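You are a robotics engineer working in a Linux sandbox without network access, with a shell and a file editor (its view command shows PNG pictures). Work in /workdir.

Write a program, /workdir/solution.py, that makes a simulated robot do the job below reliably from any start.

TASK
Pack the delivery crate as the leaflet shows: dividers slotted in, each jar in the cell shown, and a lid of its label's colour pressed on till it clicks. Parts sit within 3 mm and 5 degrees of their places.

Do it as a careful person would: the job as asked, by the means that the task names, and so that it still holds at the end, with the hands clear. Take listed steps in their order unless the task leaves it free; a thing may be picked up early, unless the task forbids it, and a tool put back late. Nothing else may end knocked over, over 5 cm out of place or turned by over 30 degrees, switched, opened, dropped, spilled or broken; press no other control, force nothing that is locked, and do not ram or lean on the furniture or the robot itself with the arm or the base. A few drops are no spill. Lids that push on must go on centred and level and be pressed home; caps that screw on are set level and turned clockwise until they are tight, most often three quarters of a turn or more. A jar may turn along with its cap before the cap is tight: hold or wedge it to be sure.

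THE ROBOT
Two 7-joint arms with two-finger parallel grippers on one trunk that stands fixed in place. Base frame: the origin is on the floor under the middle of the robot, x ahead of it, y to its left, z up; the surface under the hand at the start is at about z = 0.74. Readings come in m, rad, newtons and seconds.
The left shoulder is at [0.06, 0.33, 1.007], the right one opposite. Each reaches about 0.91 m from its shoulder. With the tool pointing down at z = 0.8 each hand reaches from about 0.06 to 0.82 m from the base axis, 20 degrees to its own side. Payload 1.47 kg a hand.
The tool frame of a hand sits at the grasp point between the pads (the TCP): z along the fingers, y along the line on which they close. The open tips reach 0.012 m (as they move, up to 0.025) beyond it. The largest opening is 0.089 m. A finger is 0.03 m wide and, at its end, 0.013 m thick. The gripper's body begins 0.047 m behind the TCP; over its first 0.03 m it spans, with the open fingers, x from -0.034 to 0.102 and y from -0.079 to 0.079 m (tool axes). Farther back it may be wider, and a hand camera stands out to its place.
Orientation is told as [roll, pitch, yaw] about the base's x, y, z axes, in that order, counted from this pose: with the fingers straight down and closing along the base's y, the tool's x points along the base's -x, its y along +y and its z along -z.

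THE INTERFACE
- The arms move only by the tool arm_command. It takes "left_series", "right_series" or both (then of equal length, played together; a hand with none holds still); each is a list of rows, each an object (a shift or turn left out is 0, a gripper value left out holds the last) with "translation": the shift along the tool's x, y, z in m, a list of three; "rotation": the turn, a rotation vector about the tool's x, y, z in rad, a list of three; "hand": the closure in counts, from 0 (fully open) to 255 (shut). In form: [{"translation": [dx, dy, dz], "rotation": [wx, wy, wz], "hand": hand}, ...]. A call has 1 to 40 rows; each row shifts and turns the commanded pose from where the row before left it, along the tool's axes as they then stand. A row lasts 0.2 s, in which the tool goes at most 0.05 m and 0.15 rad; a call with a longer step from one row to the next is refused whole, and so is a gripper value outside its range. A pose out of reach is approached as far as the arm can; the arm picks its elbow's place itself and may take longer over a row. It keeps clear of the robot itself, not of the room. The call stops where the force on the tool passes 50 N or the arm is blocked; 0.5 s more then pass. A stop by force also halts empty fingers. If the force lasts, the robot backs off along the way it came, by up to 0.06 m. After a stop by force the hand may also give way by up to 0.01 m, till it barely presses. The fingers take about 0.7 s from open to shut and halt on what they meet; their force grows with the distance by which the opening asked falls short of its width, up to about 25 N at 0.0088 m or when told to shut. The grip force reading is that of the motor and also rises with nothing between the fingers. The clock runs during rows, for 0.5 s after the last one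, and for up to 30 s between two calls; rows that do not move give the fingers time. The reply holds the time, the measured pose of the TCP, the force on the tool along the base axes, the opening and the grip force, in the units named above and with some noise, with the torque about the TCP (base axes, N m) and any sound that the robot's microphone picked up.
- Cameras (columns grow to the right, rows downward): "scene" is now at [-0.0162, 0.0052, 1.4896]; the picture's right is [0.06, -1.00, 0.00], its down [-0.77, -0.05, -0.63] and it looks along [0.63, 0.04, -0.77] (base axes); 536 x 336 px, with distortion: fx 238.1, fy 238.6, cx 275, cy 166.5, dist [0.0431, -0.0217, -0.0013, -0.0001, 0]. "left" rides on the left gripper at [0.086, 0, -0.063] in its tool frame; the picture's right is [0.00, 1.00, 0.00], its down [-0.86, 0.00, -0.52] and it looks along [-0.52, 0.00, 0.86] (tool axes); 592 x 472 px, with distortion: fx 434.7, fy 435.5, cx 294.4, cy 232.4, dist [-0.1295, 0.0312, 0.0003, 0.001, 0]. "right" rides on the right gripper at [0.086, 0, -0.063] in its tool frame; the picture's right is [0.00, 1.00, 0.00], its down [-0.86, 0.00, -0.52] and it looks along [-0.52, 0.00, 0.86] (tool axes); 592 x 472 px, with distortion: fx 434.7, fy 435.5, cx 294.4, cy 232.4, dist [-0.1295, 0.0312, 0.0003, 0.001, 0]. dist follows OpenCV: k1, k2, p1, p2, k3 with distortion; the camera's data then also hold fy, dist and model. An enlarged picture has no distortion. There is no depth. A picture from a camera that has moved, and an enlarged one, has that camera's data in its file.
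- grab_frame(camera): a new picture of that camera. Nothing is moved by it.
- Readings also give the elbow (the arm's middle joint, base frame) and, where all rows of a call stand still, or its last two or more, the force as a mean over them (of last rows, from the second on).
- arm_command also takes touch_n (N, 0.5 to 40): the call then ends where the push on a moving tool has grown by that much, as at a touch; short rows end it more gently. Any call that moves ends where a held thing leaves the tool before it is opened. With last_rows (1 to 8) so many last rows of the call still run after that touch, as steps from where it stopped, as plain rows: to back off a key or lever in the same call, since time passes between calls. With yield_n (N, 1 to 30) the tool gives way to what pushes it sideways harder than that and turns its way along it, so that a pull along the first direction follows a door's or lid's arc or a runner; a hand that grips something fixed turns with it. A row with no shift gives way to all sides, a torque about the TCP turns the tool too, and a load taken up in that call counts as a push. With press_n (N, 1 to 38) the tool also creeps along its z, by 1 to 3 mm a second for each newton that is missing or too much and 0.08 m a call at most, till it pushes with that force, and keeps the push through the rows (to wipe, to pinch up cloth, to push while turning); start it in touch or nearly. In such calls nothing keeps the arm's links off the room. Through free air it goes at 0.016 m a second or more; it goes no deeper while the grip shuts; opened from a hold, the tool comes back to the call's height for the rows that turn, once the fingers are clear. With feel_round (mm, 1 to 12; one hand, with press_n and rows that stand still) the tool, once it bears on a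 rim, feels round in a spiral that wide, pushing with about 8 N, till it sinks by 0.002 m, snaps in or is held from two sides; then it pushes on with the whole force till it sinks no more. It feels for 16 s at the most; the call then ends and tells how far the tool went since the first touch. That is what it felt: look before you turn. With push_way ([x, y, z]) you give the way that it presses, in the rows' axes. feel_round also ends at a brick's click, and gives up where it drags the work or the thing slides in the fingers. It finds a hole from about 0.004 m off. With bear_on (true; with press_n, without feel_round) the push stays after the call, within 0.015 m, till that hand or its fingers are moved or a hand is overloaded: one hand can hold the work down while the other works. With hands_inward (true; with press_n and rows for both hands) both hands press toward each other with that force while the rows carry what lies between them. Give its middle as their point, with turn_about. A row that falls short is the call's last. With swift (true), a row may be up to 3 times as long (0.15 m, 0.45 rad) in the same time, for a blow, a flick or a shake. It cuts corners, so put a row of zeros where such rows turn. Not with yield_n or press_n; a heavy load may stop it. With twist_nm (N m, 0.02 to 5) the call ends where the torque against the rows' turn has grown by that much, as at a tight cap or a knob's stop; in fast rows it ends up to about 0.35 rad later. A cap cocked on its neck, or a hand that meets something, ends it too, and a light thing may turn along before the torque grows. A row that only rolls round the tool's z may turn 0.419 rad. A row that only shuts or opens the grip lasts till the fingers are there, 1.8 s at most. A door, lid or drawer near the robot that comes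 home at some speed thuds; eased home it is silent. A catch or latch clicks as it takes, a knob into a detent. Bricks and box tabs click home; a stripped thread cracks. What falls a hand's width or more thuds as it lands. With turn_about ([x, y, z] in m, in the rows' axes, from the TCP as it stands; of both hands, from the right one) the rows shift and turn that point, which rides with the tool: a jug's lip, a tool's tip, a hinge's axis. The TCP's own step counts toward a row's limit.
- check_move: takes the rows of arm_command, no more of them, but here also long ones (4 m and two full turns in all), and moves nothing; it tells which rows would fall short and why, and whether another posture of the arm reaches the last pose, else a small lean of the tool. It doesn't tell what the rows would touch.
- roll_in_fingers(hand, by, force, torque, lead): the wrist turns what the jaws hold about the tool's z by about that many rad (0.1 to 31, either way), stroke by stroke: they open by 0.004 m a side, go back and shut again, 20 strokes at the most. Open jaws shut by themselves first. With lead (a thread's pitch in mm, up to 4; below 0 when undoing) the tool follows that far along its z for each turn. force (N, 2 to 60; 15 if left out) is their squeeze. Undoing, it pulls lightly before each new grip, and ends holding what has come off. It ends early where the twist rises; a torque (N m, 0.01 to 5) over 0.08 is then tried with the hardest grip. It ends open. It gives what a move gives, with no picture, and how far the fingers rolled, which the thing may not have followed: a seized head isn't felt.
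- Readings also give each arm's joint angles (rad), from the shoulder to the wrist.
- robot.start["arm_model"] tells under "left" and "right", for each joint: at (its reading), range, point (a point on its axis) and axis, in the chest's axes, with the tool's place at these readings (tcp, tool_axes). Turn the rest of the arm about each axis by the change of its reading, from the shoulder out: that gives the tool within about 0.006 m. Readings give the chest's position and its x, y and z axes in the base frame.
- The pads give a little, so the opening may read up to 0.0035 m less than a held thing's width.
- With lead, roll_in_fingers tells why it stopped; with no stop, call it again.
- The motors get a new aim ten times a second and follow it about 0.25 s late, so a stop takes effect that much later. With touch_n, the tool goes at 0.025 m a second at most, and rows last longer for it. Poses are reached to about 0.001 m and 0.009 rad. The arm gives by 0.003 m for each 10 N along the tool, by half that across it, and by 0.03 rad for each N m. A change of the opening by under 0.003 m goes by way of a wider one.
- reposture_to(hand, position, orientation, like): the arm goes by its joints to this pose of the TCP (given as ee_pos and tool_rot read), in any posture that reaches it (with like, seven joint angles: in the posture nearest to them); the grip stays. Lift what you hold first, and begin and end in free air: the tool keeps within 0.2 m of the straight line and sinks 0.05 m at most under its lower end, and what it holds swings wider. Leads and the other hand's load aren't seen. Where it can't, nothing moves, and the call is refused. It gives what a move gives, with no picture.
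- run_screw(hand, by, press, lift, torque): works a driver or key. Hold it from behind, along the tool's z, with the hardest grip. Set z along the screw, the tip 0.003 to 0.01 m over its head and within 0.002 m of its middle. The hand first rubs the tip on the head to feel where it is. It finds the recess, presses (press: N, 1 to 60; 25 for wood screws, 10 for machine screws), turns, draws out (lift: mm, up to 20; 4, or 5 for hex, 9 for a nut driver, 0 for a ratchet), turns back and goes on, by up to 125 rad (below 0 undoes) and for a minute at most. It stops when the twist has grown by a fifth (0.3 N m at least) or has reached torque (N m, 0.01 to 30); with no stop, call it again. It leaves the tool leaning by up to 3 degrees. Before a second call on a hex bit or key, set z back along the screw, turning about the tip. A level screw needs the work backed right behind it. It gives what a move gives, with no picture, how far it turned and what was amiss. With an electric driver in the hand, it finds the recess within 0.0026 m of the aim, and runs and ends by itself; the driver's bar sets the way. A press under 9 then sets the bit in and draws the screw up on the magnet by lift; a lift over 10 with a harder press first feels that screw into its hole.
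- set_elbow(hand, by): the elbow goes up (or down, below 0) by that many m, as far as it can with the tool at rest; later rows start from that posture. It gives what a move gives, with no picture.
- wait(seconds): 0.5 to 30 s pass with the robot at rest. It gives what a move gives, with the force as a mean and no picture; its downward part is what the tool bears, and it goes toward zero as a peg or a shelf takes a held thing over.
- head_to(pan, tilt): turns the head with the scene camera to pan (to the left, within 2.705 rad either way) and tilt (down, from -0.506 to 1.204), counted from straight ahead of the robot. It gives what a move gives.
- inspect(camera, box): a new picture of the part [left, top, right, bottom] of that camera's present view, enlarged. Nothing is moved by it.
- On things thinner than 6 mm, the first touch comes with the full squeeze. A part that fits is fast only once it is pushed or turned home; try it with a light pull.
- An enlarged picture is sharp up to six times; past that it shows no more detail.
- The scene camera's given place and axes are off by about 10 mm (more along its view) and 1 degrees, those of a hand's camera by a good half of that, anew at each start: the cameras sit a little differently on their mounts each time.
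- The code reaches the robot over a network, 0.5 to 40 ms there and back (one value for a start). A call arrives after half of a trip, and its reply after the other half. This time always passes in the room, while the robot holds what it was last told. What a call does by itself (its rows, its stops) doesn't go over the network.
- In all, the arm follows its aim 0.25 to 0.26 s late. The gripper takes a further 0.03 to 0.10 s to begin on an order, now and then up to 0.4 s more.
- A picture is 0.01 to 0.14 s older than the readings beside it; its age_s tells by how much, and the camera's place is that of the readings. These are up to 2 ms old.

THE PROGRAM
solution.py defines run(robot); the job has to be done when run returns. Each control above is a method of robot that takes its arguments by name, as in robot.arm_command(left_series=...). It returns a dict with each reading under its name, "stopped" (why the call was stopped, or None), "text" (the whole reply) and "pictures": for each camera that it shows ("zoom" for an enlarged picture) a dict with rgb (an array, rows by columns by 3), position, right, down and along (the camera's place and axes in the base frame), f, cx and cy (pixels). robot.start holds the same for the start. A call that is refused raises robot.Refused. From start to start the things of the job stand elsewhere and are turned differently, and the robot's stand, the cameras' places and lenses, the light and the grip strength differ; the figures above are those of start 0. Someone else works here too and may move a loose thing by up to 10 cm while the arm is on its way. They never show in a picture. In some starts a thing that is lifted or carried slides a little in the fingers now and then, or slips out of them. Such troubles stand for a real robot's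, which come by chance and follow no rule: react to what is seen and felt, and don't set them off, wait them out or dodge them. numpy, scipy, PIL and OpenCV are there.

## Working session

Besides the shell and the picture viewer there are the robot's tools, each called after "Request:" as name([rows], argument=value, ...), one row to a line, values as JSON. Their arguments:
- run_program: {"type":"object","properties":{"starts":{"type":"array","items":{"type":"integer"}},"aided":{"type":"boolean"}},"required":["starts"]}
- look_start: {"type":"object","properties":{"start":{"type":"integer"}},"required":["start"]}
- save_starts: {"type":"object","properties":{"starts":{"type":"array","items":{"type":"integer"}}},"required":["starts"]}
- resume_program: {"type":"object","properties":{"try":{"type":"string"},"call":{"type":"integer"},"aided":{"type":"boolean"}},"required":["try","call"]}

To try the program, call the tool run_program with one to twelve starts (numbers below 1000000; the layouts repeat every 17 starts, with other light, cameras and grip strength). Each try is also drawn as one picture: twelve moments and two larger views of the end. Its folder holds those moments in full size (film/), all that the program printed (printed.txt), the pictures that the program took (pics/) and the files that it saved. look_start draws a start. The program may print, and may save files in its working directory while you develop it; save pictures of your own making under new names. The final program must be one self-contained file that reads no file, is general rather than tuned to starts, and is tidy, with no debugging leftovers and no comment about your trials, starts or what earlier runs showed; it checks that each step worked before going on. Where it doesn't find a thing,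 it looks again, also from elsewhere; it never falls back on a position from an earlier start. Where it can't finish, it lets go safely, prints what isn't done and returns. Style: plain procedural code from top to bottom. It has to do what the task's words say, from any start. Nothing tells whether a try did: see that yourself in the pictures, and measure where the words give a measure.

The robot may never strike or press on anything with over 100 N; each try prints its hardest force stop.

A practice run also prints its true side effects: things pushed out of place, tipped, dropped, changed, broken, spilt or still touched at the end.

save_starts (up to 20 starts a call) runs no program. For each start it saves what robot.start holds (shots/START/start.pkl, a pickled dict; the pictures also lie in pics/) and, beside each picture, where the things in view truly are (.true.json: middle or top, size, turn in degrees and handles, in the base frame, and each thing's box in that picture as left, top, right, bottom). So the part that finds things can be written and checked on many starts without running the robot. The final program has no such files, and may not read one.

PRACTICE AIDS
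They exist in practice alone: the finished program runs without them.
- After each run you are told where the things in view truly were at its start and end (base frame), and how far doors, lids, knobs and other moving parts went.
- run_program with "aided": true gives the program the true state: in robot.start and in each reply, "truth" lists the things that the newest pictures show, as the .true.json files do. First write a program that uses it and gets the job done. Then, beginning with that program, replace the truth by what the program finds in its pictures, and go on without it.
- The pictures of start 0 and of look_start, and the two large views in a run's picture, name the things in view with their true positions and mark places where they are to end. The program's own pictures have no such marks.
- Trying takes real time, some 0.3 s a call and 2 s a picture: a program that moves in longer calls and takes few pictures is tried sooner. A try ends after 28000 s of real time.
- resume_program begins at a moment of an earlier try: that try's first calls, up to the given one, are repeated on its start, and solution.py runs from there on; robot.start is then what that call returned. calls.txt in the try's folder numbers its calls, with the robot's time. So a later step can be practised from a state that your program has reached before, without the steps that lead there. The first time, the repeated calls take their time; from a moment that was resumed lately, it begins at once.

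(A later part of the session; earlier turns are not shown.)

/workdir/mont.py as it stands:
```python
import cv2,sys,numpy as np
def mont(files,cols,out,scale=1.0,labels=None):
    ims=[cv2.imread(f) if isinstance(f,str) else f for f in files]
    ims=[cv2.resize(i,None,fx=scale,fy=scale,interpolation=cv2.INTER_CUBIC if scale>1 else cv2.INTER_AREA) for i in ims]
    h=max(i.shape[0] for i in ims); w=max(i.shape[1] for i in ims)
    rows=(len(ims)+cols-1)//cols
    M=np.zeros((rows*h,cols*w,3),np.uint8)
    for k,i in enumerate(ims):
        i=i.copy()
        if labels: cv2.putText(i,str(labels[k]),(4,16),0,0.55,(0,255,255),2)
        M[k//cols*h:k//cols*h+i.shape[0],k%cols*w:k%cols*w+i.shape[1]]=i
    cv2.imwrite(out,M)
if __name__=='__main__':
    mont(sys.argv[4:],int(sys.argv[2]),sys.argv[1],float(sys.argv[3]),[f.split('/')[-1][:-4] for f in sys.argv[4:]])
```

```bash
cd /workdir && cat src/62_stray.py src/65_survey.py
```

```text
# ---------------------------------------------------------------- finding a part that has gone astray

def covered(view, boxes):
    """Which pixels the boxes cover."""
    mask, eye = np.zeros(view["rgb"].shape[:2], np.uint8), eye_of(view)
    for one in boxes:
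        corners = points_in([one], 10)
        if apply(inverse(eye), corners)[:, 2].min() > 0.01:
            cv2.fillConvexPoly(mask, cv2.convexHull(project(view, corners).round().astype(np.int32)), 1)
    return cv2.dilate(mask, np.ones((5, 5))) > 0


def evidence(view, thing):
    """How much each pixel's colour speaks for a part being there, from -1 to 1. Where other things are, it says little."""
    colour = thing.get("colour")
    if colour is None:
        image = (channel(view, "board") - 0.25) / 0.2
    else:
        image = (channel(view, colour + " tint") - (0.12 if colour in ("red", "yellow") else 0.05)) / 0.03
    image = image.clip(-1, 1)
    for other in known["things"]:
        if other is not thing:
            alike = other["kind"] in ("leaflet", "jar") or (other["kind"] != "crate" and other.get("colour") == colour)
            cover = covered(view, boxes_of(other))
            image[cover] = image[cover].clip(-0.3, 0.2 if alike else 1)
    image[covered(view, hands_in(view))] = 0
    return image


def stray_places(views, thing):
    """The places on the table where the views show a patch of a part's colour that no known thing accounts for."""
    places, face = [], np.prod(sorted(KINDS[thing["kind"]]["size"])[1:])
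    for view in views:
        patches = cv2.morphologyEx((evidence(view, thing) > 0.5).astype(np.uint8), cv2.MORPH_OPEN, np.ones((3, 3)))
        _, _, stats, middles = cv2.connectedComponentsWithStats(cv2.morphologyEx(patches, cv2.MORPH_CLOSE, np.ones((7, 7))))
        for area, place in zip(stats[1:, 4], on_level(view, middles, TABLE + 0.03)[1:]):
            area = area * np.sum((place - eye_of(view)[:3, 3]) ** 2) / view["focal"].prod()
            if 0.06 * face < area < 1.5 * face and 0.33 < place[0] < 0.95 and abs(place[1]) < 0.68:
                places.append(flat(*place[:2], TABLE))
    return places


def skin_of(kind):
    """Points on a part's coloured surface, counted from its middle, and their outward normals scaled by area."""
    length, _, high = KINDS[kind]["size"]
    if kind in DIVIDERS:
        grid = level_grid((0.007 - length / 2, 0.0035 - high / 2), (length / 2, high / 2), 0.007, 0)[:, ::2].reshape(-1, 3)
        faces = [(grid[:, [0, 2, 1]] + (0, s * THICK / 2, 0), (0, s * 0.014 * 0.007, 0)) for s in (-1, 1)]
        faces += [(grid[:int(length / 0.014 + 0.5)] * (1, 0, 0) + s * UP * high / 2, s * UP * 0.014 * THICK) for s in (-1, 1)]
    else:
        ring = arc(1, 0, 0, 2 * np.pi, 0, 0, 21)[1:, :3]
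        levels, deep = (np.linspace(BAND_LOW, BAND_HIGH, 9)[1::2], 0.0075) if kind == "jar" else ([LID_H / 2], LID_H)
        faces = [(ring * length / 2 + UP * (z - high / 2), ring * deep * length * np.pi / 20) for z in levels]
        if kind == "lid":
            faces += [(ring * LID_R * share ** 0.5 + s * UP * high / 2, s * UP * np.pi * LID_R ** 2 / 40)
                      for share in (0.25, 0.75) for s in (-1, 1)]
    return np.vstack([points for points, _ in faces]), np.vstack([np.broadcast_to(normal, points.shape) for points, normal in faces])


def on_colour(views, thing, pose):
    """How well a part at a pose lies on its own colour in the views, from -1 to 1."""
    skin = apply(pose, skin_of(thing["kind"])[0] + UP * KINDS[thing["kind"]]["size"][2] / 2)
    return np.mean([sample(evidence(view, thing), project(view, skin)) for view in views])


def rough_pose(views, thing, guess):
    """The pose, any way round, in which a part covers most of its colour: the best of a crowd of guesses that narrows down."""
    points, normals = skin_of(thing["kind"])
    images, chance = [evidence(view, thing) for view in views], np.random.default_rng(0)
    places = chance.uniform((-0.06, -0.06, 0), (0.06, 0.06, 0.1), (6000, 3)) + (*guess[:2, 3], TABLE)
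    turns = Rotation.random(len(places), chance)
    for spread in np.geomspace(0.012, 0.0006, 14):
        axes, score = turns.as_matrix(), 0
        skin = points @ axes.transpose(0, 2, 1) + places[:, None]
        for view, image in zip(views, images):
            shown = (np.einsum("kij,ki->kj", axes, unit(eye_of(view)[:3, 3] - places)) @ normals.T).clip(0)
            pixels = project(view, skin)
            score += (shown * in_picture(view, pixels) * sample(cv2.GaussianBlur(image, (0, 0), 400 * spread), pixels)).sum(1)
        best = np.argsort(-score + (skin[..., 2].min(1) < TABLE - 0.004))[:100]
        chosen, stir = np.repeat(best, 12), spread * (np.arange(1200) % 12 > 0)[:, None]
        places = places[chosen] + stir * chance.normal(size=(1200, 3))
        turns = Rotation.from_rotvec(30 * stir * chance.normal(size=(1200, 3))) * turns[chosen]
    return frame(places[0], turns[0].as_matrix()) @ frame(-UP * KINDS[thing["kind"]]["size"][2] / 2)


def find_stray(views, thing, guess):
    """Measures a part that lies any way round near a guessed place."""
    kind, rough = thing["kind"], rough_pose(views, thing, guess)
    name, shape, blockers = thing.get("colour", "any"), KINDS[kind]["shape"], solids(rough, thing)
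    middle = frame(UP * (ROUND[kind]["seen"] if kind in ROUND else HIGH / 2))
    tries = []
    for turn in (0, np.pi):
        pose = rough @ middle @ frame(axes=rot((turn, 0, 0))) @ inverse(middle)
        pose, shares = refit(views, name, shape, pose, [0.003] * 3 + [0.1] * 3, blockers, (8, 6, 4, 2, 1.5), pose @ middle)
        # Which end is up shows in a divider's notches, a jar's foot and rim, and a lid's hollow.
        if kind == "lid":
            sign = 0.35 if pose[2, 2] > 0 else match_scores(views, "wood", hollow_shape, pose, [pose], blockers, 2.0)[0]
        elif kind == "jar":
            sign = sum(match_scores(views, *end, pose, [pose], blockers, 1.2)[0] for end in (("any", foot_shape), ("glass", jar_shape)))
        else:
            sign = np.mean(shares)
        log('  stray', kind, six(pose), np.array(shares), '%.2f' % sign)  #dev
        tries.append((sign, np.mean(shares), pose))
    _, share, pose = max(tries, key=lambda one: one[0])
    points = apply(pose, KINDS[kind]["points"])
    inside = np.any([(np.abs(apply(inverse(at), points)) < half + 0.002).all(1) for at, half in solids(None, thing)], 0)
    if share < 0.4 or inside.mean() > 0.4:
        raise Trouble(f"the {kind} is not to be found")
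    thing["pose"] = pose


# ---------------------------------------------------------------- looking round

def middle_zoom(robot, y=0.0):
    return zoom(robot, (0.33, y - 0.27, TABLE), (0.80, y + 0.27, TABLE + 0.04))


def side_zoom(robot, hand):
    return zoom(robot, (0.38, -SIDE[hand] * 0.06, TABLE), (0.95, SIDE[hand] * 0.65, TABLE + 0.06))


def close_zoom(robot, pose):
    return zoom(robot, pose[:3, 3] - (0.12, 0.165, 0), pose[:3, 3] + (0.1, 0.165, 0.12))


def crate_zoom(robot):
    return close_zoom(robot, known["crate"]["pose"])


def look_from(robot, hand, tool):
    """The picture of an empty hand's camera from a tool pose."""
    if known["reading"][hand + "_width"] < WIDE_OPEN - 0.005:
        set_opening(robot, hand, WIDE_OPEN)
    travel(robot, hand, tool)
    return look(robot, hand)


def measure_crate(robot, attempt):
    """Finds the crate and which way it faces, and sets the cameras right by looking at it from several sides."""
    known['tag'] = 'zc'  #dev
    aside = (0, -0.12, 0.12)[attempt % 3]
    known["mount"] = {camera: np.zeros(6) for camera in CAMERAS}
    first = middle_zoom(robot, aside)
    crate, share = find_crate(first)
    if share < 0.6:
        raise Trouble("the crate is not in sight")
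    views = []
    known['tag'] = 'cal'  #dev
    for hand in SIDE:
        for yaw, lean, distance, x, y in ((90, 0, 0.33, 0, 0.03), (180, 0, 0.28, 0.045, -0.03), (180, 0, 0.28, -0.045, 0.03),
                                          (270, 0, 0.33, 0, 0), (200, 30, 0.27, 0, 0)):
            tool = viewpoint(hand, crate[:3, 3] + (x, SIDE[hand] * y, CRATE_H), yaw, lean, distance)
            while stretch(hand, tool) > 0.635:
                tool = shifted(tool, (-0.007, SIDE[hand] * 0.007, 0))
            views.append(look_from(robot, hand, tool))
        park(robot, hand)
    known['tag'] = 'zc'  #dev
    views.append(middle_zoom(robot, aside))
    before, share = match_crate(first, crate, 0.036)
    if refit(views[-1:], "wood", crate_shape, before, [1e-4] * 6, reaches=(1.5,))[1][0] < 0.8 * share:
        raise Trouble("the crate was moved while it was being measured")
    crate, shares = calibrate(views, crate, 0.054 if attempt else 0.036)
    log('cal', six(crate), np.array(shares))  #dev
    if min(np.median(np.reshape(shares[:-1], (2, -1)), 1)) < 0.7 or shares[-1] < max(0.9 * share, 0.85 - 0.03 * attempt):
        raise Trouble("the cameras do not agree about the crate")
    known["crate"]["pose"] = max((crate, crate @ flat(0, 0, 0, np.pi)), key=lambda pose: dots_on_front(views, pose))
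    balance_colours(views, crate)
    log('balance', *known["balance"].values())  #dev
    log('dots', dots_on_front(views, crate), dots_on_front(views, crate @ flat(0, 0, 0, np.pi)))  #dev


def read_leaflet(robot, attempt):
    """Reads from the leaflet's plan which colour goes into which cell."""
    known['tag'] = 'zf'  #dev
    if attempt == 0:
        found = find_plan(zoom(robot, (0.80, -0.30, TABLE), (0.98, 0.26, 0.98)))
    else:
        hand = "right" if attempt % 2 else "left"
        found = find_plan(look_from(robot, hand, viewpoint(hand, np.array([0.86, 0.05 * attempt - 0.15, 0.78]), 170, 52, 0.33)))
        park(robot, hand)
    if found is None:
        raise Trouble("the leaflet's plan cannot be read")
    known["plan"] = found[0]
    known["things"].append({"kind": "leaflet", "pose": found[1]})
    log('plan', found[0], six(found[1]))  #dev


def find_dividers(robot, attempt):
    """Finds the four dividers in their rack."""
    known['tag'] = 'zc'  #dev
    rack, share = find_rack(middle_zoom(robot, known["crate"]["pose"][1, 3] + (0, -0.12, 0.12)[attempt % 3]))
    log('rack', six(rack), share)  #dev
    if share < 0.5:
        raise Trouble("the dividers are not in sight")
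    known["things"] += [{"kind": kind, "pose": pose} for kind, pose in rack_places(rack) + [("rack", rack)]]


def survey(robot, attempt):
    """Finds the crate, the trays and every loose part anew; with each attempt the hands look from other places."""
    park(robot, *SIDE)
    known['tag'] = 'zc'  #dev
    views = [middle_zoom(robot, known["crate"]["pose"][1, 3])]
    seek_crate(views[0])
    if known["held"]:
        return
    note_rack(views[0])
    known["things"] = [thing for thing in known["things"] if thing["kind"] != "tray"]
    for hand in SIDE:
        known['tag'] = 'zs'  #dev
        views.append(side_zoom(robot, hand))
        tray, share = find_tray(views[-1], hand)
        log('  tray', hand, six(tray), '%.2f' % share)  #dev
        if share > 0.4:
            known["things"].append({"kind": "tray", "pose": tray})
    known['tag'] = 'side'  #dev
    for hand in SIDE:
        for x, y, yaw, lean in (((0.52, 0.36, 90, 0), (0.70, 0.30, 90, 0)), ((0.50, 0.30, 180, 0), (0.76, 0.25, 170, 50)),
                                ((0.55, 0.25, 270, 0), (0.72, 0.05, 135, 40)))[attempt % 3]:
            views.append(look_from(robot, hand, viewpoint(hand, np.array([x, SIDE[hand] * y, 0.78]), yaw, lean, 0.36)))
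        park(robot, hand)
    sightings = note_round(views)
    refit_trays(views)
    for thing in known["things"]:
        if thing.get("astray"):
            # It is sought first where one like it stands, and also where it was last, for it may be hidden there.
            places = [(0, place) for place in stray_places(views, thing)] + [(0.12, thing["pose"])]
            places += [(-0.1, find["pose"]) for find in sightings if (find["kind"], find["colour"]) == (thing["kind"], thing.get("colour"))]
            log('  stray places', thing["kind"], *[six(place[1])[:2].round() for place in places])  #dev
            thing["guess"] = min(places, key=lambda entry: entry[0] + apart(entry[1], thing["pose"]) + 0.25 * count_near(entry[1], known["sought"]))[1]


def find_parts(robot, attempt):
    """Looks round till every jar and lid has been seen, or the hands have looked from all their places."""
    survey(robot, attempt)
    if attempt < 2 and len(things_of(*ROUND)) < 2 * len(known["plan"]):
        raise Trouble("some parts are not in sight")


def examine(robot, hand, thing, yaw):
    """The picture of a standing thing from a hand's camera, which goes to a good place for it."""
    tool = choose_viewpoint(hand, thing, yaw)
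    if tool is None:
        raise Trouble(f"the {thing['kind']} is out of reach")
    return look_from(robot, hand, tool)


def scrutinise(robot, thing):
    """Finds how a stray part lies, by looking at it from all sides that can be reached."""
    guess = thing.pop("guess", thing["pose"])
    target = np.r_[guess[:2, 3], TABLE + 0.03]
    hand = "left" if target[1] > known["crate"]["pose"][1, 3] else "right"
    park(robot, *SIDE)
    known['tag'] = 'stray'  #dev
    views = [close_zoom(robot, flat(*target[:2], TABLE))]
    for yaw in (45, 125, 205, 285):
        options = [(0.0001 * abs(lean) + 0.0001 * abs(turn), viewpoint(hand, target, yaw + turn, lean, 0.31))
                   for lean in (-8, 10, 35, 60) for turn in (0, -25, 25)]
        tool = best_tool(hand, options, None, WIDE_OPEN, rise=0)[1]
        if tool is not None:
            views.append(look_from(robot, hand, tool))
    refit_trays(views)
    known["sought"].append(guess)
    find_stray(views, thing, guess)
    known["sought"].pop()
```

```bash
cd /workdir && cat src/70_take.py src/75_put.py
```

```text
# ---------------------------------------------------------------- taking parts up

def close_on(robot, hand, thing, tool, width):
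    """Shuts the fingers on a part that they were to grip with the tool at a pose, and notes how they hold it."""
    opening = set_opening(robot, hand, 0)
    log('  shut', diff(tool_of(hand), tool)[:3], st(hand))  #dev
    if not -0.004 < opening - width < 0.0015:
        raise Trouble(f"the fingers did not close on the {thing['kind']}")
    # The pads bring the part to their middle; along them it stays where it was.
    miss = inverse(tool_of(hand)) @ tool
    hold = frame(miss[:3, 3] * (1, 0, 1), rot(rotvec(miss[:3, :3]) * (0, 1, 0))) @ inverse(tool) @ thing["pose"]
    known["held"] = {"hand": hand, "thing": thing, "hold": hold, "width": width, "from": thing["pose"]}


def grip(robot, hand, thing, tool):
    """Closes the fingers on a part that rests somewhere; one that stands gets a last look from just above."""
    width = stance(thing["kind"], thing["pose"])[2][1]
    stands = tilt_of(thing["pose"]) < 6 * DEG
    grasp, up = inverse(upright(thing["pose"])) @ tool, unit(UP - tool[2, 1] * tool[:3, 1])
    log('grasp', thing["kind"], thing.get("colour"), hand, six(tool)[:3], 'lean %.0f yaw %.0f' % (tipping(tool) / DEG, tip_and_yaw(hand, tool)[1] / DEG), 'room %.1f' % (1e3 * clearance(tool, obstacles(tool, thing), to_take(width), width)))  #dev
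    travel(robot, hand, shifted(tool, up * 0.045 + UP * (RISE - 0.045)))
    set_opening(robot, hand, to_take(width))
    touched = feel_to(robot, hand, tool[:3, 3] + up * 0.045, 2, 0.005)
    if stands:
        known['tag'] = 'hover'  #dev
        if not thing.get("astray") and (thing["kind"] != "jar" or tipping(tool) < 25 * DEG):
            refit_thing([look(robot, hand)], thing, 0.006)
        thing["pose"] = upright(thing["pose"])
        tool = thing["pose"] @ grasp
    settle(robot, hand, shifted(tool, up * 0.042), 0.001, 2)
    for short, step in ((0.012, 0.004), (0, 0.0015)):
        touched = touched or feel_to(robot, hand, tool[:3, 3] + up * short, 2, step)
    if touched and (tool_of(hand)[:3, 3] - tool[:3, 3]) @ up > 0.003:
        known["felt"].append(apply(tool_of(hand), [(0, s * (to_take(width) / 2 + 0.007), finger_reach(width)) for s in (-1, 1)]))
        raise Trouble("the fingers met something")
    close_on(robot, hand, thing, tool, width)


def shove(robot, part):
    """Makes room round a part that the fingers cannot get at, by pushing it or the crate beside it a little way."""
    thing, way, far, hand, tool = choose_shove(part)
    log('shove', thing["kind"], six(thing["pose"]), way, far, hand, apply(tool, UP * finger_reach(0)) * 1e3, tipping(tool) / DEG)  #dev
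    travel(robot, hand, shifted(tool, UP * RISE))
    set_opening(robot, hand, 0)
    if not lower(robot, hand, tool[2, 3] + 0.008, 2, 0.005):
        settle(robot, hand, shifted(tool, UP * 0.007), 0.001, 2)
        if lower(robot, hand, tool[2, 3], 1.5, 0.0008):
            log('  rests', diff(tool_of(hand), tool), st(hand))  #dev
            settle(robot, hand, shifted(tool_of(hand), UP * 0.0015), tries=1)
        log('  from', diff(tool_of(hand), tool)[:3])  #dev
        start = tool_of(hand)
        feel_to(robot, hand, start[:3, 3] + way * (far + 0.006), 4 if thing is part else 12, 0.003)
        log('  shoved', diff(tool_of(hand), tool)[:3], known["reading"]["stopped"])  #dev
        move_thing(thing, shifted(thing["pose"], way * max(apart(tool_of(hand), start) - 0.006, 0)))
    lift(robot, hand, RISE)
    if thing is not part:
        park(robot, hand)
        seek_crate(middle_zoom(robot, thing["pose"][1, 3]))


def pull_free(robot):
    """Frees the held lid from a tray's rim on which it is jammed: a long, steady pull while the other hand holds the tray down."""
    puller = known["held"]["hand"]
    hand, pull = OTHER[puller], min(18, 0.8 * known["reading"][puller + "_grip_force"])
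    force = force_after(robot, puller, -UP * 0.006, 4)
    start, tool = tool_of(puller), choose_pin(hand)
    if tool is None:
        let_go(robot)
        raise Trouble("the tray cannot be held down")
    try:
        log('  pin', six(tool)[:3], tipping(tool) / DEG, pull)  #dev
        set_opening(robot, hand, 0)
        move(robot, hand, shifted(tool, UP * 0.16) @ frame(-UP * 0.1), shifted(tool, UP * 0.07))
        lower(robot, hand, tool[2, 3] - 0.012, 3, 0.003)
        play(robot, hand, rest(15), press_n=36, push_way=(-UP @ tool_of(hand)[:3, :3]).tolist(), bear_on=True)
        for _ in range(80):
            force = force_after(robot, puller, (0.0003 * (force + UP * pull)).clip(-0.004, 0.004), 20)
            log('  pull', diff(tool_of(puller), start)[:3], force, known["reading"][puller + "_torque"], known["reading"][hand + "_contact_force"])  #dev
            # The lid may swing in the fingers and still hang on the rim, so it is free only well above it.
            if force[2] > -JAMMED and tool_of(puller)[2, 3] > start[2, 3] + 0.04:
                return
        raise Trouble("the lid does not come off the tray")
    except Trouble:
        if known["held"]:
            let_go(robot)
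        raise
    finally:
        lift(robot, hand, 0.07)
        move(robot, hand, shifted(tool_of(hand), UP * 0.09) @ frame(-UP * 0.1))
        park(robot, hand)


def pick(robot, kind, colour, goal):
    """Lifts a loose part of a kind and colour: a stray one first, else the one that is easiest to put at the goal."""
    def grasp_for(thing):
        merit, hand, tool = choose_grasp(thing, goal)
        if hand is None:
            merit, hand, tool = choose_grasp(thing)
            merit = max(merit, -0.02) - 0.02
        return merit - 0.03 * count_near(thing["pose"], known["tried"]), hand, tool

    thing = max(loose(kind, colour), key=lambda thing: 1 if thing.get("astray") else grasp_for(thing)[0])
    known["tried"].append(thing["pose"])
    try:
        for _ in range(4):
            if thing.get("astray"):
                scrutinise(robot, thing)
            else:
                known['tag'] = 'view'  #dev
                _, hand, tool = grasp_for(thing)
                hand = hand or ("left" if thing["pose"][1, 3] > 0 else "right")
                view = examine(robot, hand, thing, None if tool is None else tip_and_yaw(hand, tool)[1])
                refit_thing([view], thing, 0.024)
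                if kind == "lid":
                    refit_trays([view])
            _, hand, tool = grasp_for(thing)
            if hand is not None:
                break
            shove(robot, thing)
        else:
            raise Trouble(f"there is no way to grip the {kind}")
        grip(robot, hand, thing, tool)
        if kind == "lid" and force_after(robot, hand, UP * 0.006, 5)[2] < -JAMMED:
            pull_free(robot)
    except Trouble:
        thing["astray"] = True
        raise
    thing["astray"] = False
    known.update(tried=[], sought=[])
    lift(robot, hand, goal_rise(thing["pose"]))


def carry(robot, goal):
    """Carries the held thing to above a goal, and returns the turn with which it is to be set there."""
    tool = choose_placing(goal)
    if tool is None:
        raise Trouble("there is no room for the hand")
    travel(robot, known["held"]["hand"], shifted(tool, UP * goal_rise(goal)))
    return inverse(goal) @ tool @ known["held"]["hold"]


def tool_for(pose):
    """The tool pose at which the held thing has a pose."""
    return pose @ inverse(known["held"]["hold"])


def let_go(robot, place=None):
    """Opens the fingers, notes the thing as packed if it has reached its place, and lifts the hand clear."""
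    hand, thing, width = (known["held"][key] for key in ("hand", "thing", "width"))
    thing["pose"], known["held"] = upright(held_pose()), None
    if place is not None:
        thing["place"], thing["pose"][2, 3] = place, TABLE + place[2, 3]
    set_opening(robot, hand, to_leave(width))
    lift(robot, hand, goal_rise(thing["pose"]) + 0.005)


def set_down(robot, tool, doubt):
    """Lowers the held thing till it stands; the ground must be met within the doubt of the tool's height."""
    hand = known["held"]["hand"]
    early = lower(robot, hand, tool[2, 3] + doubt + 0.002, 2, 0.004)
    if not early:
        settle(robot, hand, shifted(tool, UP * (doubt + 0.002)))
    stands = not early and lower(robot, hand, tool[2, 3] - doubt - 0.004, 3, 0.001)
    log('  down', diff(tool_of(hand), tool), early, stands, st(hand)[-60:])  #dev
    if not stands:
        raise Trouble("it did not come to stand where it should")


def spare_spots(thing):
    """Where the held thing could be stood, the best first: on a tray, or for a divider in the rack."""
    if thing["kind"] in DIVIDERS:
        spots = [known["held"]["from"]] + [pose for _, pose in rack_places(things_of("rack")[0]["pose"])]
        taken = [other["pose"] for other in things_of(*DIVIDERS) if other is not thing]
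        return [spot for spot in spots if tilt_of(spot) < DEG and not count_near(spot, taken)]
    spots = tray_spots(0.04)
    rooms = [np.linalg.norm((obstacles(spot, thing) - spot[:3, 3])[:, :2], axis=1).min() for spot in spots]
    return [spot for room, spot in sorted(zip(rooms, spots), key=lambda entry: 0.1 * apart(entry[1], held_pose()) - entry[0]) if room > 0.04]


def free_spot(goal):
    """A spot where the held thing can be stood, and taken from to the goal with another grasp; or None."""
    thing = known["held"]["thing"]
    for spot in spare_spots(thing):
        thing["pose"] = spot
        if not count_near(spot, known["tried"]) and choose_placing(spot) is not None and choose_grasp(thing, goal)[1] is not None:
            return spot
    return None


def set_aside(robot, spot):
    """Stands the held thing on a spot."""
    log('aside', six(spot))  #dev
    thing = known["held"]["thing"]
    known["tried"].append(spot)
    set_down(robot, tool_for(spot @ carry(robot, spot)), 0.012 if thing["kind"] in ROUND else 0.006)
    known["tried"].clear()
    let_go(robot)
    thing["pose"][2, 3] = spot[2, 3]


def hand_over(robot):
    """Passes the held part to the other hand, so that it hangs the right way up."""
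    giver, thing, given = (known["held"][key] for key in ("hand", "thing", "width"))
    taker, width, origin = OTHER[giver], KINDS[thing["kind"]]["size"][1], known["held"]["from"]
    offering, taking = choose_meeting()
    if offering is None:
        raise Trouble(f"the {thing['kind']} cannot be passed to the other hand")
    log('meet', giver, six(offering), six(taking))  #dev
    travel(robot, giver, frame(offering[:3, 3], tool_of(giver)[:3, :3]))
    move(robot, giver, offering, step=0.025)
    grasp = inverse(offering @ known["held"]["hold"]) @ taking
    set_opening(robot, taker, WIDE_OPEN)
    move(robot, taker, taking @ frame(-UP * 0.11))
    known['tag'] = 'meet'  #dev
    refit_held([look(robot, hand) for hand in SIDE])
    thing["pose"] = held_pose()
    taking = thing["pose"] @ grasp
    set_opening(robot, taker, to_take(width) + 0.004)
    move(robot, taker, taking @ frame(-UP * 0.045), step=0.02)
    settle(robot, taker, taking @ frame(-UP * 0.045), 0.001, 2)
    try:
        if feel_to(robot, taker, taking[:3, 3], 2, 0.003):
            raise Trouble("the hands met")
        close_on(robot, taker, thing, taking, width)
    finally:
        leaving = giver if holds(taker) else taker
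        set_opening(robot, leaving, to_take(given if holds(taker) else width))
        move(robot, leaving, tool_of(leaving) @ frame(-UP * 0.1), step=0.01)
        park(robot, leaving)
    known["held"]["from"] = origin


# ---------------------------------------------------------------- putting parts in their places

def slot_in(robot, place, again):
    """Lowers the held divider into its slots; where it catches, it is measured again and tried a little aside."""
    hand, thing, crate = known["held"]["hand"], known["held"]["thing"], known["crate"]
    along = 0.0
    for attempt, aside in enumerate((0, 0, 0.0005, -0.0005, 0.001, -0.001)):
        if attempt or again:
            # Over the crate's far half the scene camera sees it side-on, each time before another background.
            show = shifted(crate["pose"], (0.03, 0, 0.06 + 0.01 * (attempt % 3)))
            lower(robot, hand, tool_for(show @ carry(robot, show))[2, 3], 2, 0.005)
            known['tag'] = 'faceon'  #dev
            refit_held([crate_zoom(robot)])
            lift(robot, hand, 0.05)
        turn = carry(robot, crate["pose"] @ place)
        entry = (CRATE_H - CRATE_FLOOR if thing["kind"] == "long divider" else HIGH) + 0.0025
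        if feel_to(robot, hand, tool_for(crate["pose"] @ place @ turn)[:3, 3] + UP * (entry + 0.008), 2, 0.005):
            log('  early touch', six(held_pose()))  #dev
            lift(robot, hand, 0.05)
            continue
        known['tag'] = 'over'  #dev
        refit_crate([look(robot, hand), crate_zoom(robot)])
        # A short divider has to meet the long one's notch as well as its own slots.
        towards = sum(((inverse(crate["pose"]) @ other["pose"])[:3, 3] * (0.4, 0.4, 0)
                       for other in things_of("long divider") if other is not thing), np.zeros(3))
        tool = tool_for(crate["pose"] @ shifted(place, towards.clip(-0.0004, 0.0004)) @ turn @ frame((along, aside, 0)))
        settle(robot, hand, shifted(tool, UP * entry))
        log('  try', along, aside, diff(tool_of(hand), tool))  #dev
        for height, force in ((0.038, 2), (0.024, 2.5), (0.016, 2.5), (0.005, 4)):
            caught = all(lower(robot, hand, tool[2, 3] + height, force, 0.0012) for _ in range(2))
            play(robot, hand, rest(4))
            twist = known["reading"][hand + "_torque"] @ held_pose()[:3, 1]
            log('   at', height, diff(tool_of(hand), tool)[:3], caught, '%.2f' % twist, st(hand)[10:45])  #dev
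            if caught or abs(twist) > 0.12:
                along += 0.0005 * np.sign(twist) * (abs(twist) > 0.12)
                break
        else:
            stands = lower(robot, hand, tool[2, 3] - 0.012, 6, 0.001)
            log('   floor', diff(tool_of(hand), tool)[:3], stands)  #dev
            if stands and tool_of(hand)[2, 3] < tool[2, 3] + 0.003:
                return let_go(robot, place)
        lift(robot, hand, tool[2, 3] + 0.1 - tool_of(hand)[2, 3])
    raise Trouble("the divider did not go into its slots")


def stand_in(robot, place):
    """Stands the held jar in the middle of its cell."""
    hand, crate = known["held"]["hand"], known["crate"]
    turn = carry(robot, crate["pose"] @ place)
    known['tag'] = 'over'  #dev
    views = [crate_zoom(robot), look(robot, hand)]
    refit_held(views)
    refit_crate(views)
    tool = tool_for(crate["pose"] @ place @ turn)
    settle(robot, hand, shifted(tool, UP * 0.09), 0.001, 2)
    set_down(robot, tool, 0.005)
    let_go(robot, place)


def press_on(robot, place, again):
    """Sets the held lid level on the middle of its jar and presses it home."""
    hand, jar, seat = known["held"]["hand"], jar_under(place), frame(UP * LID_SEAT)
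    if again:
        measure(robot, OTHER[hand], jar)
    turn = carry(robot, jar["pose"] @ seat)
    known['tag'] = 'over'  #dev
    views = [look(robot, hand), crate_zoom(robot)]
    refit_held(views[:1])
    refit_crate(views)
    tool = tool_for(jar["pose"] @ seat @ turn)
    settle(robot, hand, shifted(tool, UP * 0.03), 0.001, 1)
    if lower(robot, hand, tool[2, 3] + 0.017, 2, 0.003):
        raise Trouble("something is in the lid's way")
    known["heard"] = ""
    for aside in 0.001 * np.array([(0, 0), (0, 0), (1, 0), (-1, 0), (0, 1), (0, -1)])[:6 if again else 2]:
        settle(robot, hand, shifted(tool, (*aside, 0.016)))
        lower(robot, hand, tool[2, 3] - 0.012, 2, 0.001)
        log('  press', aside, diff(tool_of(hand), tool), st(hand)[-30:])  #dev
        if tool_of(hand)[2, 3] < tool[2, 3] + 0.006:
            break
        lift(robot, hand, 0.005)
    else:
        raise Trouble("the lid catches on the jar's rim")
    for force in (12, 24):
        lower(robot, hand, tool[2, 3] - 0.012, 4 if "snap" in known["heard"] else force, 0.001)
        log('  press', force, diff(tool_of(hand), tool)[:3], st(hand)[-30:])  #dev
        if "snap" in known["heard"]:
            return let_go(robot, place)
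    raise Trouble("the lid did not click")


def jar_under(place):
    return next(jar for jar in packed("jar") if apart(jar["place"], place) < 0.01)


def measure(robot, hand, thing):
    """Measures a packed part and the crate with an empty hand's camera and the scene camera."""
    known['tag'] = 'after'  #dev
    views = [examine(robot, hand, thing, tip_and_yaw(hand, tool_of(hand))[1]), crate_zoom(robot)]
    refit_crate(views)
    refit_thing(views, thing)


def confirm(robot, hand, thing):
    """Measures a packed part in its place; a jar that is not well within its limits is eased over."""
    for last in (False, False, True):
        measure(robot, hand, thing)
        far, angle = misplacement(thing)
        log('PLACED', thing["kind"], thing.get("colour"), six(inverse(known["crate"]["pose"] @ thing["place"]) @ thing["pose"])[:5], '%.1f %.1f' % (far * 1e3, angle / DEG))  #dev
        if far < (0.003 if last or thing["kind"] in DIVIDERS else 0.0016) and angle < 3 * DEG:
            return
        goal = known["crate"]["pose"] @ thing["place"]
        _, hand, tool = choose_grasp(thing, goal)
        if last or hand is None or thing["kind"] in DIVIDERS:
            break
        grip(robot, hand, thing, tool)
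        lift(robot, hand, 0.005)
        set_down(robot, tool_for(flat(*goal[:3, 3], yaw_of(held_pose()))), 0.003)
        let_go(robot, thing["place"])
    raise Trouble(f"the {thing['kind']} does not sit in its place")
```

```bash
cd /workdir && cat src/80_run.py; cat dev.py; cat build.sh mk.sh lg.sh
```

```text
# ---------------------------------------------------------------- the job

def back_off(robot):
    """After a step that failed, opens empty fingers that are shut and lifts the hands over everything."""
    for hand in SIDE:
        lowest = apply(held_pose(), KINDS[known["held"]["thing"]["kind"]]["points"])[:, 2].min() if holds(hand) else tool_of(hand)[2, 3] - 0.025
        if not holds(hand) and known["reading"][hand + "_grip_force"] > 10:
            set_opening(robot, hand, known["reading"][hand + "_width"] + 0.012)
        if lowest < TABLE + RISE - 0.01:
            lift(robot, hand, TABLE + RISE - lowest)


def keep_trying(robot, step, tries):
    """Does a step till it works; it is told how often it has failed."""
    for attempt in range(tries):
        try:
            if attempt:
                back_off(robot)
            return step(robot, attempt)
        except Trouble as trouble:
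            log('TROUBLE', trouble, known["reading"]["stopped"], known["heard"][-20:])  #dev
            reason = trouble
    raise reason


def fetch(robot, kind, colour, goal):
    """Gets a part into a hand that holds it the right way for putting it at the goal."""
    for _ in range(5):
        if not known["held"]:
            pick(robot, kind, colour, goal)
        if tipping(tool_for(goal)) < (KINDS[kind]["lean"] + 4) * DEG and choose_placing(goal) is not None:
            return
        spot = free_spot(goal)
        if spot is None:
            hand_over(robot)
        else:
            set_aside(robot, spot)
    raise Trouble("no grasp reaches its place")


def pack(robot, attempt, kind, colour, place):
    """Brings one part to its place in the crate and makes sure that it sits there."""
    thing = next((thing for thing in packed(kind) if thing["place"] is place), None)
    if thing is None and not loose(kind, colour) and attempt > 2:
        known["things"].append({"kind": kind, "colour": colour, "pose": known["crate"]["pose"], "astray": True})
    if attempt:
        survey(robot, attempt - 1)
    if thing is None or is_held(thing):
        if not known["held"] and not loose(kind, colour):
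            raise Trouble(f"no loose {kind} for it is in sight")
        fetch(robot, kind, colour, jar_under(place)["pose"] @ frame(UP * LID_SEAT) if kind == "lid" else known["crate"]["pose"] @ place)
        known["hand"], thing = known["held"]["hand"], known["held"]["thing"]
        if kind in DIVIDERS:
            slot_in(robot, place, attempt > 0)
        elif kind == "jar" or "place" in thing:
            stand_in(robot, place)
        else:
            press_on(robot, place, attempt > 0)
    try:
        confirm(robot, known["hand"], thing)
    except Trouble:
        # A jar or divider that fails its check twice is taken out again like any stray part.
        thing["doubted"] = not thing.get("doubted")
        if not thing["doubted"] and kind != "lid" and not is_held(thing):
            del thing["place"]
            thing["astray"] = True
        raise
    known.update(tried=[], sought=[], felt=[])


def leaflet_steps():
    """The parts in the leaflet's order, as (name, kind, colour, place in the crate)."""
    steps = [("the long divider", "long divider", None, flat(0, 0, CRATE_FLOOR))]
    steps += [(f"short divider {k + 1}", "short divider", None, flat((k - 1) * PITCH, 0, CRATE_FLOOR, np.pi / 2)) for k in range(3)]
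    for row, name in enumerate(("back", "front")):
        cells = [(known["plan"][4 * row + k], flat((k - 1.5) * PITCH, (0.5 - row) * PITCH, CRATE_FLOOR)) for k in range(4)]
        # Each hand begins with the cell farthest from it: the jars come from the left, the lids from the right.
        cells.sort(key=lambda cell: (known["crate"]["pose"] @ cell[1])[1, 3])
        steps += [(f"the {name} row's {colour} jar", "jar", colour, place) for colour, place in cells]
        steps += [(f"the {name} row's {colour} lid", "lid", colour, shifted(place, UP * LID_SEAT)) for colour, place in cells[::-1]]
    return steps


def check_all(robot, attempt):
    """Looks over the packed crate once more, and sees to every lid that is not plainly in its place."""
    park(robot, *SIDE)
    known['tag'] = 'end'  #dev
    seek_crate(middle_zoom(robot, known["crate"]["pose"][1, 3]))
    view = crate_zoom(robot)
    refit_crate([view])
    for lid in packed("lid"):
        refit_thing([view], lid)
        log('FINAL', lid["colour"], six(inverse(known["crate"]["pose"] @ lid["place"]) @ lid["pose"])[:3])  #dev
    for lid in packed("lid"):
        if misplacement(lid)[0] > 0.0022:
            confirm(robot, known["hand"], lid)


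def withdraw(robot, attempt):
    """Puts back what is still held and parks both hands."""
    back_off(robot)
    if known["held"]:
        hand, origin = known["held"]["hand"], known["held"]["from"]
        if attempt == 0:
            origin = origin @ carry(robot, origin)
        lower(robot, hand, tool_for(origin)[2, 3] - 0.02, 3, 0.002)
        let_go(robot)
    park(robot, *SIDE)


def run(robot):
    robot = Spy(robot)  #dev
    crate = {"kind": "crate", "pose": np.eye(4)}
    known.update(reading=robot.start, heard="", held=None, hand="right", crate=crate, things=[crate], tried=[], sought=[], felt=[],
                 offset={hand: np.zeros(6) for hand in SIDE}, mount={camera: np.zeros(6) for camera in CAMERAS},
                 balance={camera: np.ones(3) for camera in CAMERAS})
    for camera in CAMERAS:
        known["scene"] = make_view(robot.start["pictures"][camera], camera, robot.start)
    to_do = ["the dividers", "the jars", "the lids"]
    try:
        keep_trying(robot, withdraw, 2)
        for step in (measure_crate, read_leaflet, find_dividers, find_parts):
            keep_trying(robot, step, 5)
        steps = leaflet_steps()
        to_do = [step[0] for step in steps] + ["the last check"]
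        for _, kind, colour, place in steps:
            checkpoint(len(to_do))  #dev
            keep_trying(robot, functools.partial(pack, kind=kind, colour=colour, place=place), 7)
            to_do.pop(0)
        keep_trying(robot, check_all, 3)
        print("The crate is packed.")
    except Trouble as trouble:
        print(f"Stopped because {trouble}. Not done: {', '.join(to_do)}.")
    finally:  #dev
        dump()  #dev
    try:
        keep_trying(robot, withdraw, 3)
    except Trouble as trouble:
        print(f"The hands are not parked because {trouble}.")
import pickle, time, base64
SHOTS = []; STATES = {}
LOG = open('log.txt', 'w')
NC = [0]; TRUTH = [None]
def log(*a):
    print('%6.1f #%d' % (known['reading']['clock'], NC[0]), *a, file=LOG, flush=True)
np.set_printoptions(precision=2, suppress=True, linewidth=200)
_mv = make_view
def make_view(picture, camera, reading):
    v = _mv(picture, camera, reading)
    SHOTS.append((dict(picture, rgb=cv2.imencode('.png', picture['rgb'])[1].tobytes()), camera, {k: x for k, x in reading.items() if k not in ('pictures', 'text')}, known.get('tag'), snap(), TRUTH[0], NC[0]))
    if len(SHOTS) >= 30: dump()
    return v
def snap():
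    return pickle.dumps({k: x for k, x in known.items() if k not in ('reading', 'scene', 'robot')})
def checkpoint(name):
    STATES[NC[0]] = (name, snap())
def dump():
    pickle.dump(SHOTS, open('shots_%04d.pkl' % NC[0], 'ab')); SHOTS.clear(); pickle.dump(STATES, open('states.pkl', 'wb'))
def six(p):
    return np.r_[p[:3, 3] * 1e3, rotvec(p[:3, :3]) / DEG]
def diff(a, b):
    return np.r_[(a[:3, 3] - b[:3, 3]) * 1e3, rotvec(a[:3, :3] @ b[:3, :3].T) / DEG]
TEXT = open('text.txt', 'w')
class Spy:
    def __init__(s, r): s.r = r; s.start = r.start; s.Refused = r.Refused
    def __getattr__(s, n):
        def f(**k):
            NC[0] += 1
            o = getattr(s.r, n)(**k)
            print('#%d' % NC[0], n, {a: (len(b) if 'series' in a else b) for a, b in k.items()}, '\n', o['text'] if n not in ('grab_frame', 'inspect') else '', file=TEXT, flush=True)
            if 'truth' in o and n in ('inspect', 'grab_frame'): TRUTH[0] = o['truth']
            return o
        return f
def st(h):
    r = known['reading']
    return 'stop=%s F=%s T=%s w=%.1f g=%.0f %s' % (r['stopped'], r.get(h + '_mean force', r[h + '_contact_force']), r[h + '_torque'], r[h + '_width'] * 1e3, r[h + '_grip_force'], {k: x for k, x in r.items() if 'sound' in k or 'felt' in k or 'heard' in k} or '')
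#!/bin/sh
# ./build.sh [extra main]  = dev build;  ./build.sh final = without the dev lines
cd /workdir
if [ "$1" = final ]; then cat src/*.py | grep -v '#dev$' > solution.py; else cat src/*.py dev.py $1 > solution.py; fi
python3 -m py_compile solution.py
#!/bin/sh
# ./mk.sh "{layout: jobs}" seed
cd /workdir; sed "s/LAYOUT_TABLE/$(cat tmp/layouts.txt)/" main_drop.py > tmp/main.py; echo "SCENARIO = $1; SEED = $2" >> tmp/main.py; ./build.sh tmp/main.py
#!/bin/sh
sed -E 's/stop=stopped in row [0-9]+ \([a-z]+ hand\): //; s/the force on the tool changed by as much as was asked.*tool got/TOUCH/; s/ +/ /g; s/np.float64//g' runs/$1/log.txt
```

```bash
cd /workdir && ls runs | tail -14; ./lg.sh 022_start13 2>/dev/null | tail -30; cat main_drop.py; cat t70.py; cat lo.py
```

```text
021_start354
021_start355
022_start0
022_start1
022_start10
022_start11
022_start13
022_start14
022_start15
022_start16
022_start2
022_start3
022_start5
022_start9
1212.0 #453 short [-2.63 0.01 1.63 0.1 -0.04 0.11] [-0.864, -0.611, 0.14, 2.335, 0.08, 1.41, -2.332]
1228.6 #459 found lid blue 0.95 [ 438. -535.]
1228.6 #459 found lid red 0.91 [ 771. -199.]
1228.6 #459 found lid red 0.91 [ 618. -364.]
1228.6 #459 found lid blue 0.90 [ 429. -298.]
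1228.6 #459 found lid green 0.90 [ 555. -538.]
1228.6 #459 found lid yellow 0.86 [ 423. -439.]
1228.6 #459 found lid yellow 0.86 [ 540. -379.]
1228.6 #459 found lid green 0.85 [ 636. -259.]
1228.6 #459 found jar blue 0.80 [627. 470.]
1228.6 #459 found jar blue 0.78 [489. 182.]
1228.6 #459 found jar yellow 0.72 [678. 251.]
1228.6 #459 found jar yellow 0.68 [675. 356.]
1228.6 #459 found jar green 0.67 [633. 155.]
1228.6 #459 found jar red 0.66 [453. 347.]
1228.6 #459 found jar green 0.65 [567. 290.]
1228.6 #459 found jar red 0.65 [477. 260.]
1228.6 #459 found jar red 0.48 [ 753. -154.]
1228.6 #459 tray [-1.18 0.47 0.03] [1. 1. 0. 1. 1. 0.78 1. ]
1228.6 #459 tray [-0.46 1.12 0.03] [1. 0. 0.99 0. 0. 1. 0. ]
1228.6 #459 stray places short divider [845. 286.] [713. -61.] [717. -43.] [714. -61.] [709. -66.] [711. -59.] [824. 304.] [707. -94.] [710. -63.] [700. -59.]
1263.4 #462 short [-1.73 -1.45 -2.03 0.06 0.3 -0.24] [-0.227, 0.475, 0.75, 1.773, 0.007, 0.485, -0.586]
1268.6 #466 tray [ 0.05 -0. -0.05] [0.58 0. 1. ]
1268.6 #466 tray [-0.34 0. 0. ] [0.92 0. 1. ]
1268.6 #466 stray short divider [ 720.56 -62.37 791.87 101.04 -120.51 -32.74] [0.61 0.54 0.75] 0.63
1268.6 #466 stray short divider [699.67 -58.53 755.58 -22.22 26.41 -97.48] [0.59 0.68 0.88] 0.72
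1268.6 #466 grasp short divider None right [ 719.21 -114.92 805.3 ] lean 56 yaw -115 room 8.0
1285.6 #470 short [-5.1 2.16 1.1 -0.09 -0.33 -0.05] [-0.108, 1.358, 0.691, 0.398, 0.298, 1.581, -1.049]
1286.3 #471 short [-5.5 1.46 -0.8 -0.08 -0.23 0.09] [-0.098, 1.375, 0.684, 0.365, 0.302, 1.597, -1.049]
1287.9 #473 TROUBLE the right arm did not arrive None 


# ---- dev experiments: short job, with deliberate drops
import os
LAYOUTS = LAYOUT_TABLE
ARM = {'at': None}
_play = play
_carry = carry
def carry(robot, goal):
    if ARM.get('top') is not None:
        by, hand = ARM.pop('top'), known['held']['hand']
        _play(robot, hand, rows_by(hand, by, 0.01) + rest(2))
        robot.arm_command(**{hand + '_series': [{'hand': 40}] + rest(2)})
        log('DROP at top', by)
        _play(robot, hand, [{'hand': 255}] + rest(2))
    return _carry(robot, goal)
def play(robot, hand, rows, **options):
    if ARM['at'] is not None and holds(hand) and not options and len(rows) > 5 and held_pose()[2, 3] > TABLE + 0.09 and 'translation' in rows[0]:
        n = len([r for r in rows if r]); k = max(1, min(int(ARM['at'] * n), 30)); ARM['at'] = None
        rows = [dict(r) for r in rows[:k]]; rows[-1]['hand'] = 40
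        robot.arm_command(**{hand + '_series': rows + rest(2)})
        log('DROP at row', k, 'of', n)
        return _play(robot, hand, [{'hand': 255}] + rest(2))
    return _play(robot, hand, rows, **options)

def run(robot):
    robot = Spy(robot)
    crate = {"kind": "crate", "pose": np.eye(4)}
    known.update(reading=robot.start, heard="", held=None, hand="right", crate=crate, things=[crate], tried=[], sought=[], felt=[],
                 offset={hand: np.zeros(6) for hand in SIDE}, mount={camera: np.zeros(6) for camera in ("left", "right", "scene")}, balance={camera: np.ones(3) for camera in CAMERAS})
    for camera in known["mount"]:
        known["scene"] = make_view(robot.start["pictures"][camera], camera, robot.start)
    T = robot.start['truth']; T = T['things'] if isinstance(T, dict) else T
    key = [t for t in T if 'crate' in t['name']][0]['centre'][:2] + [t for t in T if t['name'] == 'long divider'][0]['centre'][:2]
    layout = int(np.argmin(np.linalg.norm(np.array(LAYOUTS) - key, axis=1)))
    rng = np.random.default_rng(layout + SEED)
    log('layout', layout, os.getcwd())
    try:
        keep_trying(robot, withdraw, 2)
        for step in (measure_crate, read_leaflet, find_dividers, survey):
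            keep_trying(robot, step, 5)
        steps = leaflet_steps()
        for job in SCENARIO[layout].split():
            log('JOB', job)
            if job == 'corner':
                goal = known['crate']['pose'] @ steps[8][3]
                worst = min(things_of('lid'), key=lambda t: choose_grasp(t)[0])
                log('worst', worst['colour'], six(worst['pose']), choose_grasp(worst)[0])
                known['tried'] = [t['pose'] for t in things_of('lid') if t is not worst] * 30
                def step(robot, attempt):
                    if attempt: survey(robot, attempt - 1)
                    pick(robot, 'lid', worst['colour'], goal)
                keep_trying(robot, step, 3)
                known['tried'] = []
                set_aside(robot, free_spot(goal))
                continue
            if job == 'far':
                goal = known['crate']['pose'] @ steps[4][3]
                worst = min(things_of('jar'), key=lambda t: choose_grasp(t, goal)[0])
                log('worst', worst['colour'], six(worst['pose']))
                known['tried'] = [t['pose'] for t in things_of('jar') if t is not worst] * 30
                job = str([k for k, s in enumerate(steps) if s[1] == 'jar' and s[2] == worst['colour']][0])
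            k = int(job.rstrip('ds')); _, kind, colour, place = steps[k]
            ARM['at'] = rng.uniform(0.05, 0.8) if job.endswith('d') else None
            if job.endswith('s'): ARM['top'] = np.r_[rng.choice([-1, 1]) * rng.uniform(0.003, 0.012), rng.normal() * 0.004, rng.uniform(-0.03, 0)]
            checkpoint(k)
            keep_trying(robot, functools.partial(pack, kind=kind, colour=colour, place=place), 4)
        print('done')
    except Trouble as trouble:
        print(f"Stopped because {trouble}.")
    finally:
        dump()
    keep_trying(robot, withdraw, 3)
exec(open("lo.py").read())
import resource
v=load('021_start355',81,81)[0]; restore(v)
rack=things_of('rack')[0]; waiting=things_of('short divider')
print(resource.getrusage(0).ru_maxrss/1e3); t=time.time()
moves = [pose @ inverse(rack["pose"]) for pose in around(rack["pose"], 0.11, 0.002, np.arange(-6, 7, 3) * DEG)]
scores = sum(match_scores([v], "any", KINDS[thing["kind"]]["shape"], thing["pose"], moves @ thing["pose"], solids(thing["pose"], thing), 1.0) for thing in waiting)
print(len(moves),resource.getrusage(0).ru_maxrss/1e3,time.time()-t)
import glob,pickle,time,json,sys,os
for f in sorted(glob.glob('/workdir/src/*.py')): exec(compile(open(f).read(),f,'exec'))
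from mont import mont
np.set_printoptions(precision=2,suppress=True,linewidth=200)
def reset(): known['balance']={c:np.ones(3) for c in CAMERAS}; known['mount']={c:np.zeros(6) for c in('left','right','scene')}; known['offset']={c:np.zeros(6) for c in SIDE}
reset()
def shots(run,lo=0,hi=10**9):
    S=[]
    for f in sorted(glob.glob(f'/workdir/runs/{run}/shots_*.pkl')):
        if int(f[-8:-4])<lo: continue
        fh=open(f,'rb')
        while fh.peek(1):
            for s in pickle.load(fh):
                if lo<=s[6]<=hi: s[0]['rgb']=cv2.imdecode(np.frombuffer(s[0]['rgb'],np.uint8),1); S.append(s)
        if int(f[-8:-4])>hi: break
    return S
def load(run,lo=0,hi=10**9):
    V=[]
    for k,s in enumerate(shots(run,lo,hi)):
        if len(s)>4: known.update(pickle.loads(s[4]))
        v=make_view(*s[:3]); v['tag']=s[3]; v['raw']=s[0]['rgb']; v['n']=k; v['reading']=s[2]; v['snap']=s[4] if len(s)>4 else None; v['truth']=s[5] if len(s)>5 else None; v['call']=s[6] if len(s)>6 else None; V.append(v)
    return V
def truth(start): return json.load(open(f'/workdir/shots/{start%17}/pics/000_scene.true.json'))['things']
def bgr(v): return v['raw'][...,::-1].copy()
def draw(im,v,shape,pose,col=(255,0,255),bl=()):
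    for p in edge_points(v,shape,pose,eye_of(v),bl)[1]:
        x,y=np.round(p).astype(int); im[y,x]=col
    return im

def restore(v):
    known.update(pickle.loads(v['snap'])); known['reading']=v['reading']
def log(*a): print(*a)
def six(p): return np.r_[p[:3, 3] * 1e3, rotvec(p[:3, :3]) / DEG]
def diff(a, b): return np.r_[(a[:3, 3] - b[:3, 3]) * 1e3, rotvec(a[:3, :3] @ b[:3, :3].T) / DEG]

def wb(run):
    """white balance for an old run"""
    known['balance']={c:np.ones(3) for c in CAMERAS}
    V=load(run,1,140 if run=='020_start175' else 62); restore(V[-1]); known['balance']={c:np.ones(3) for c in CAMERAS}
    balance_colours([v for v in V if v['tag'] in('zc','cal')],known['crate']['pose'])
```

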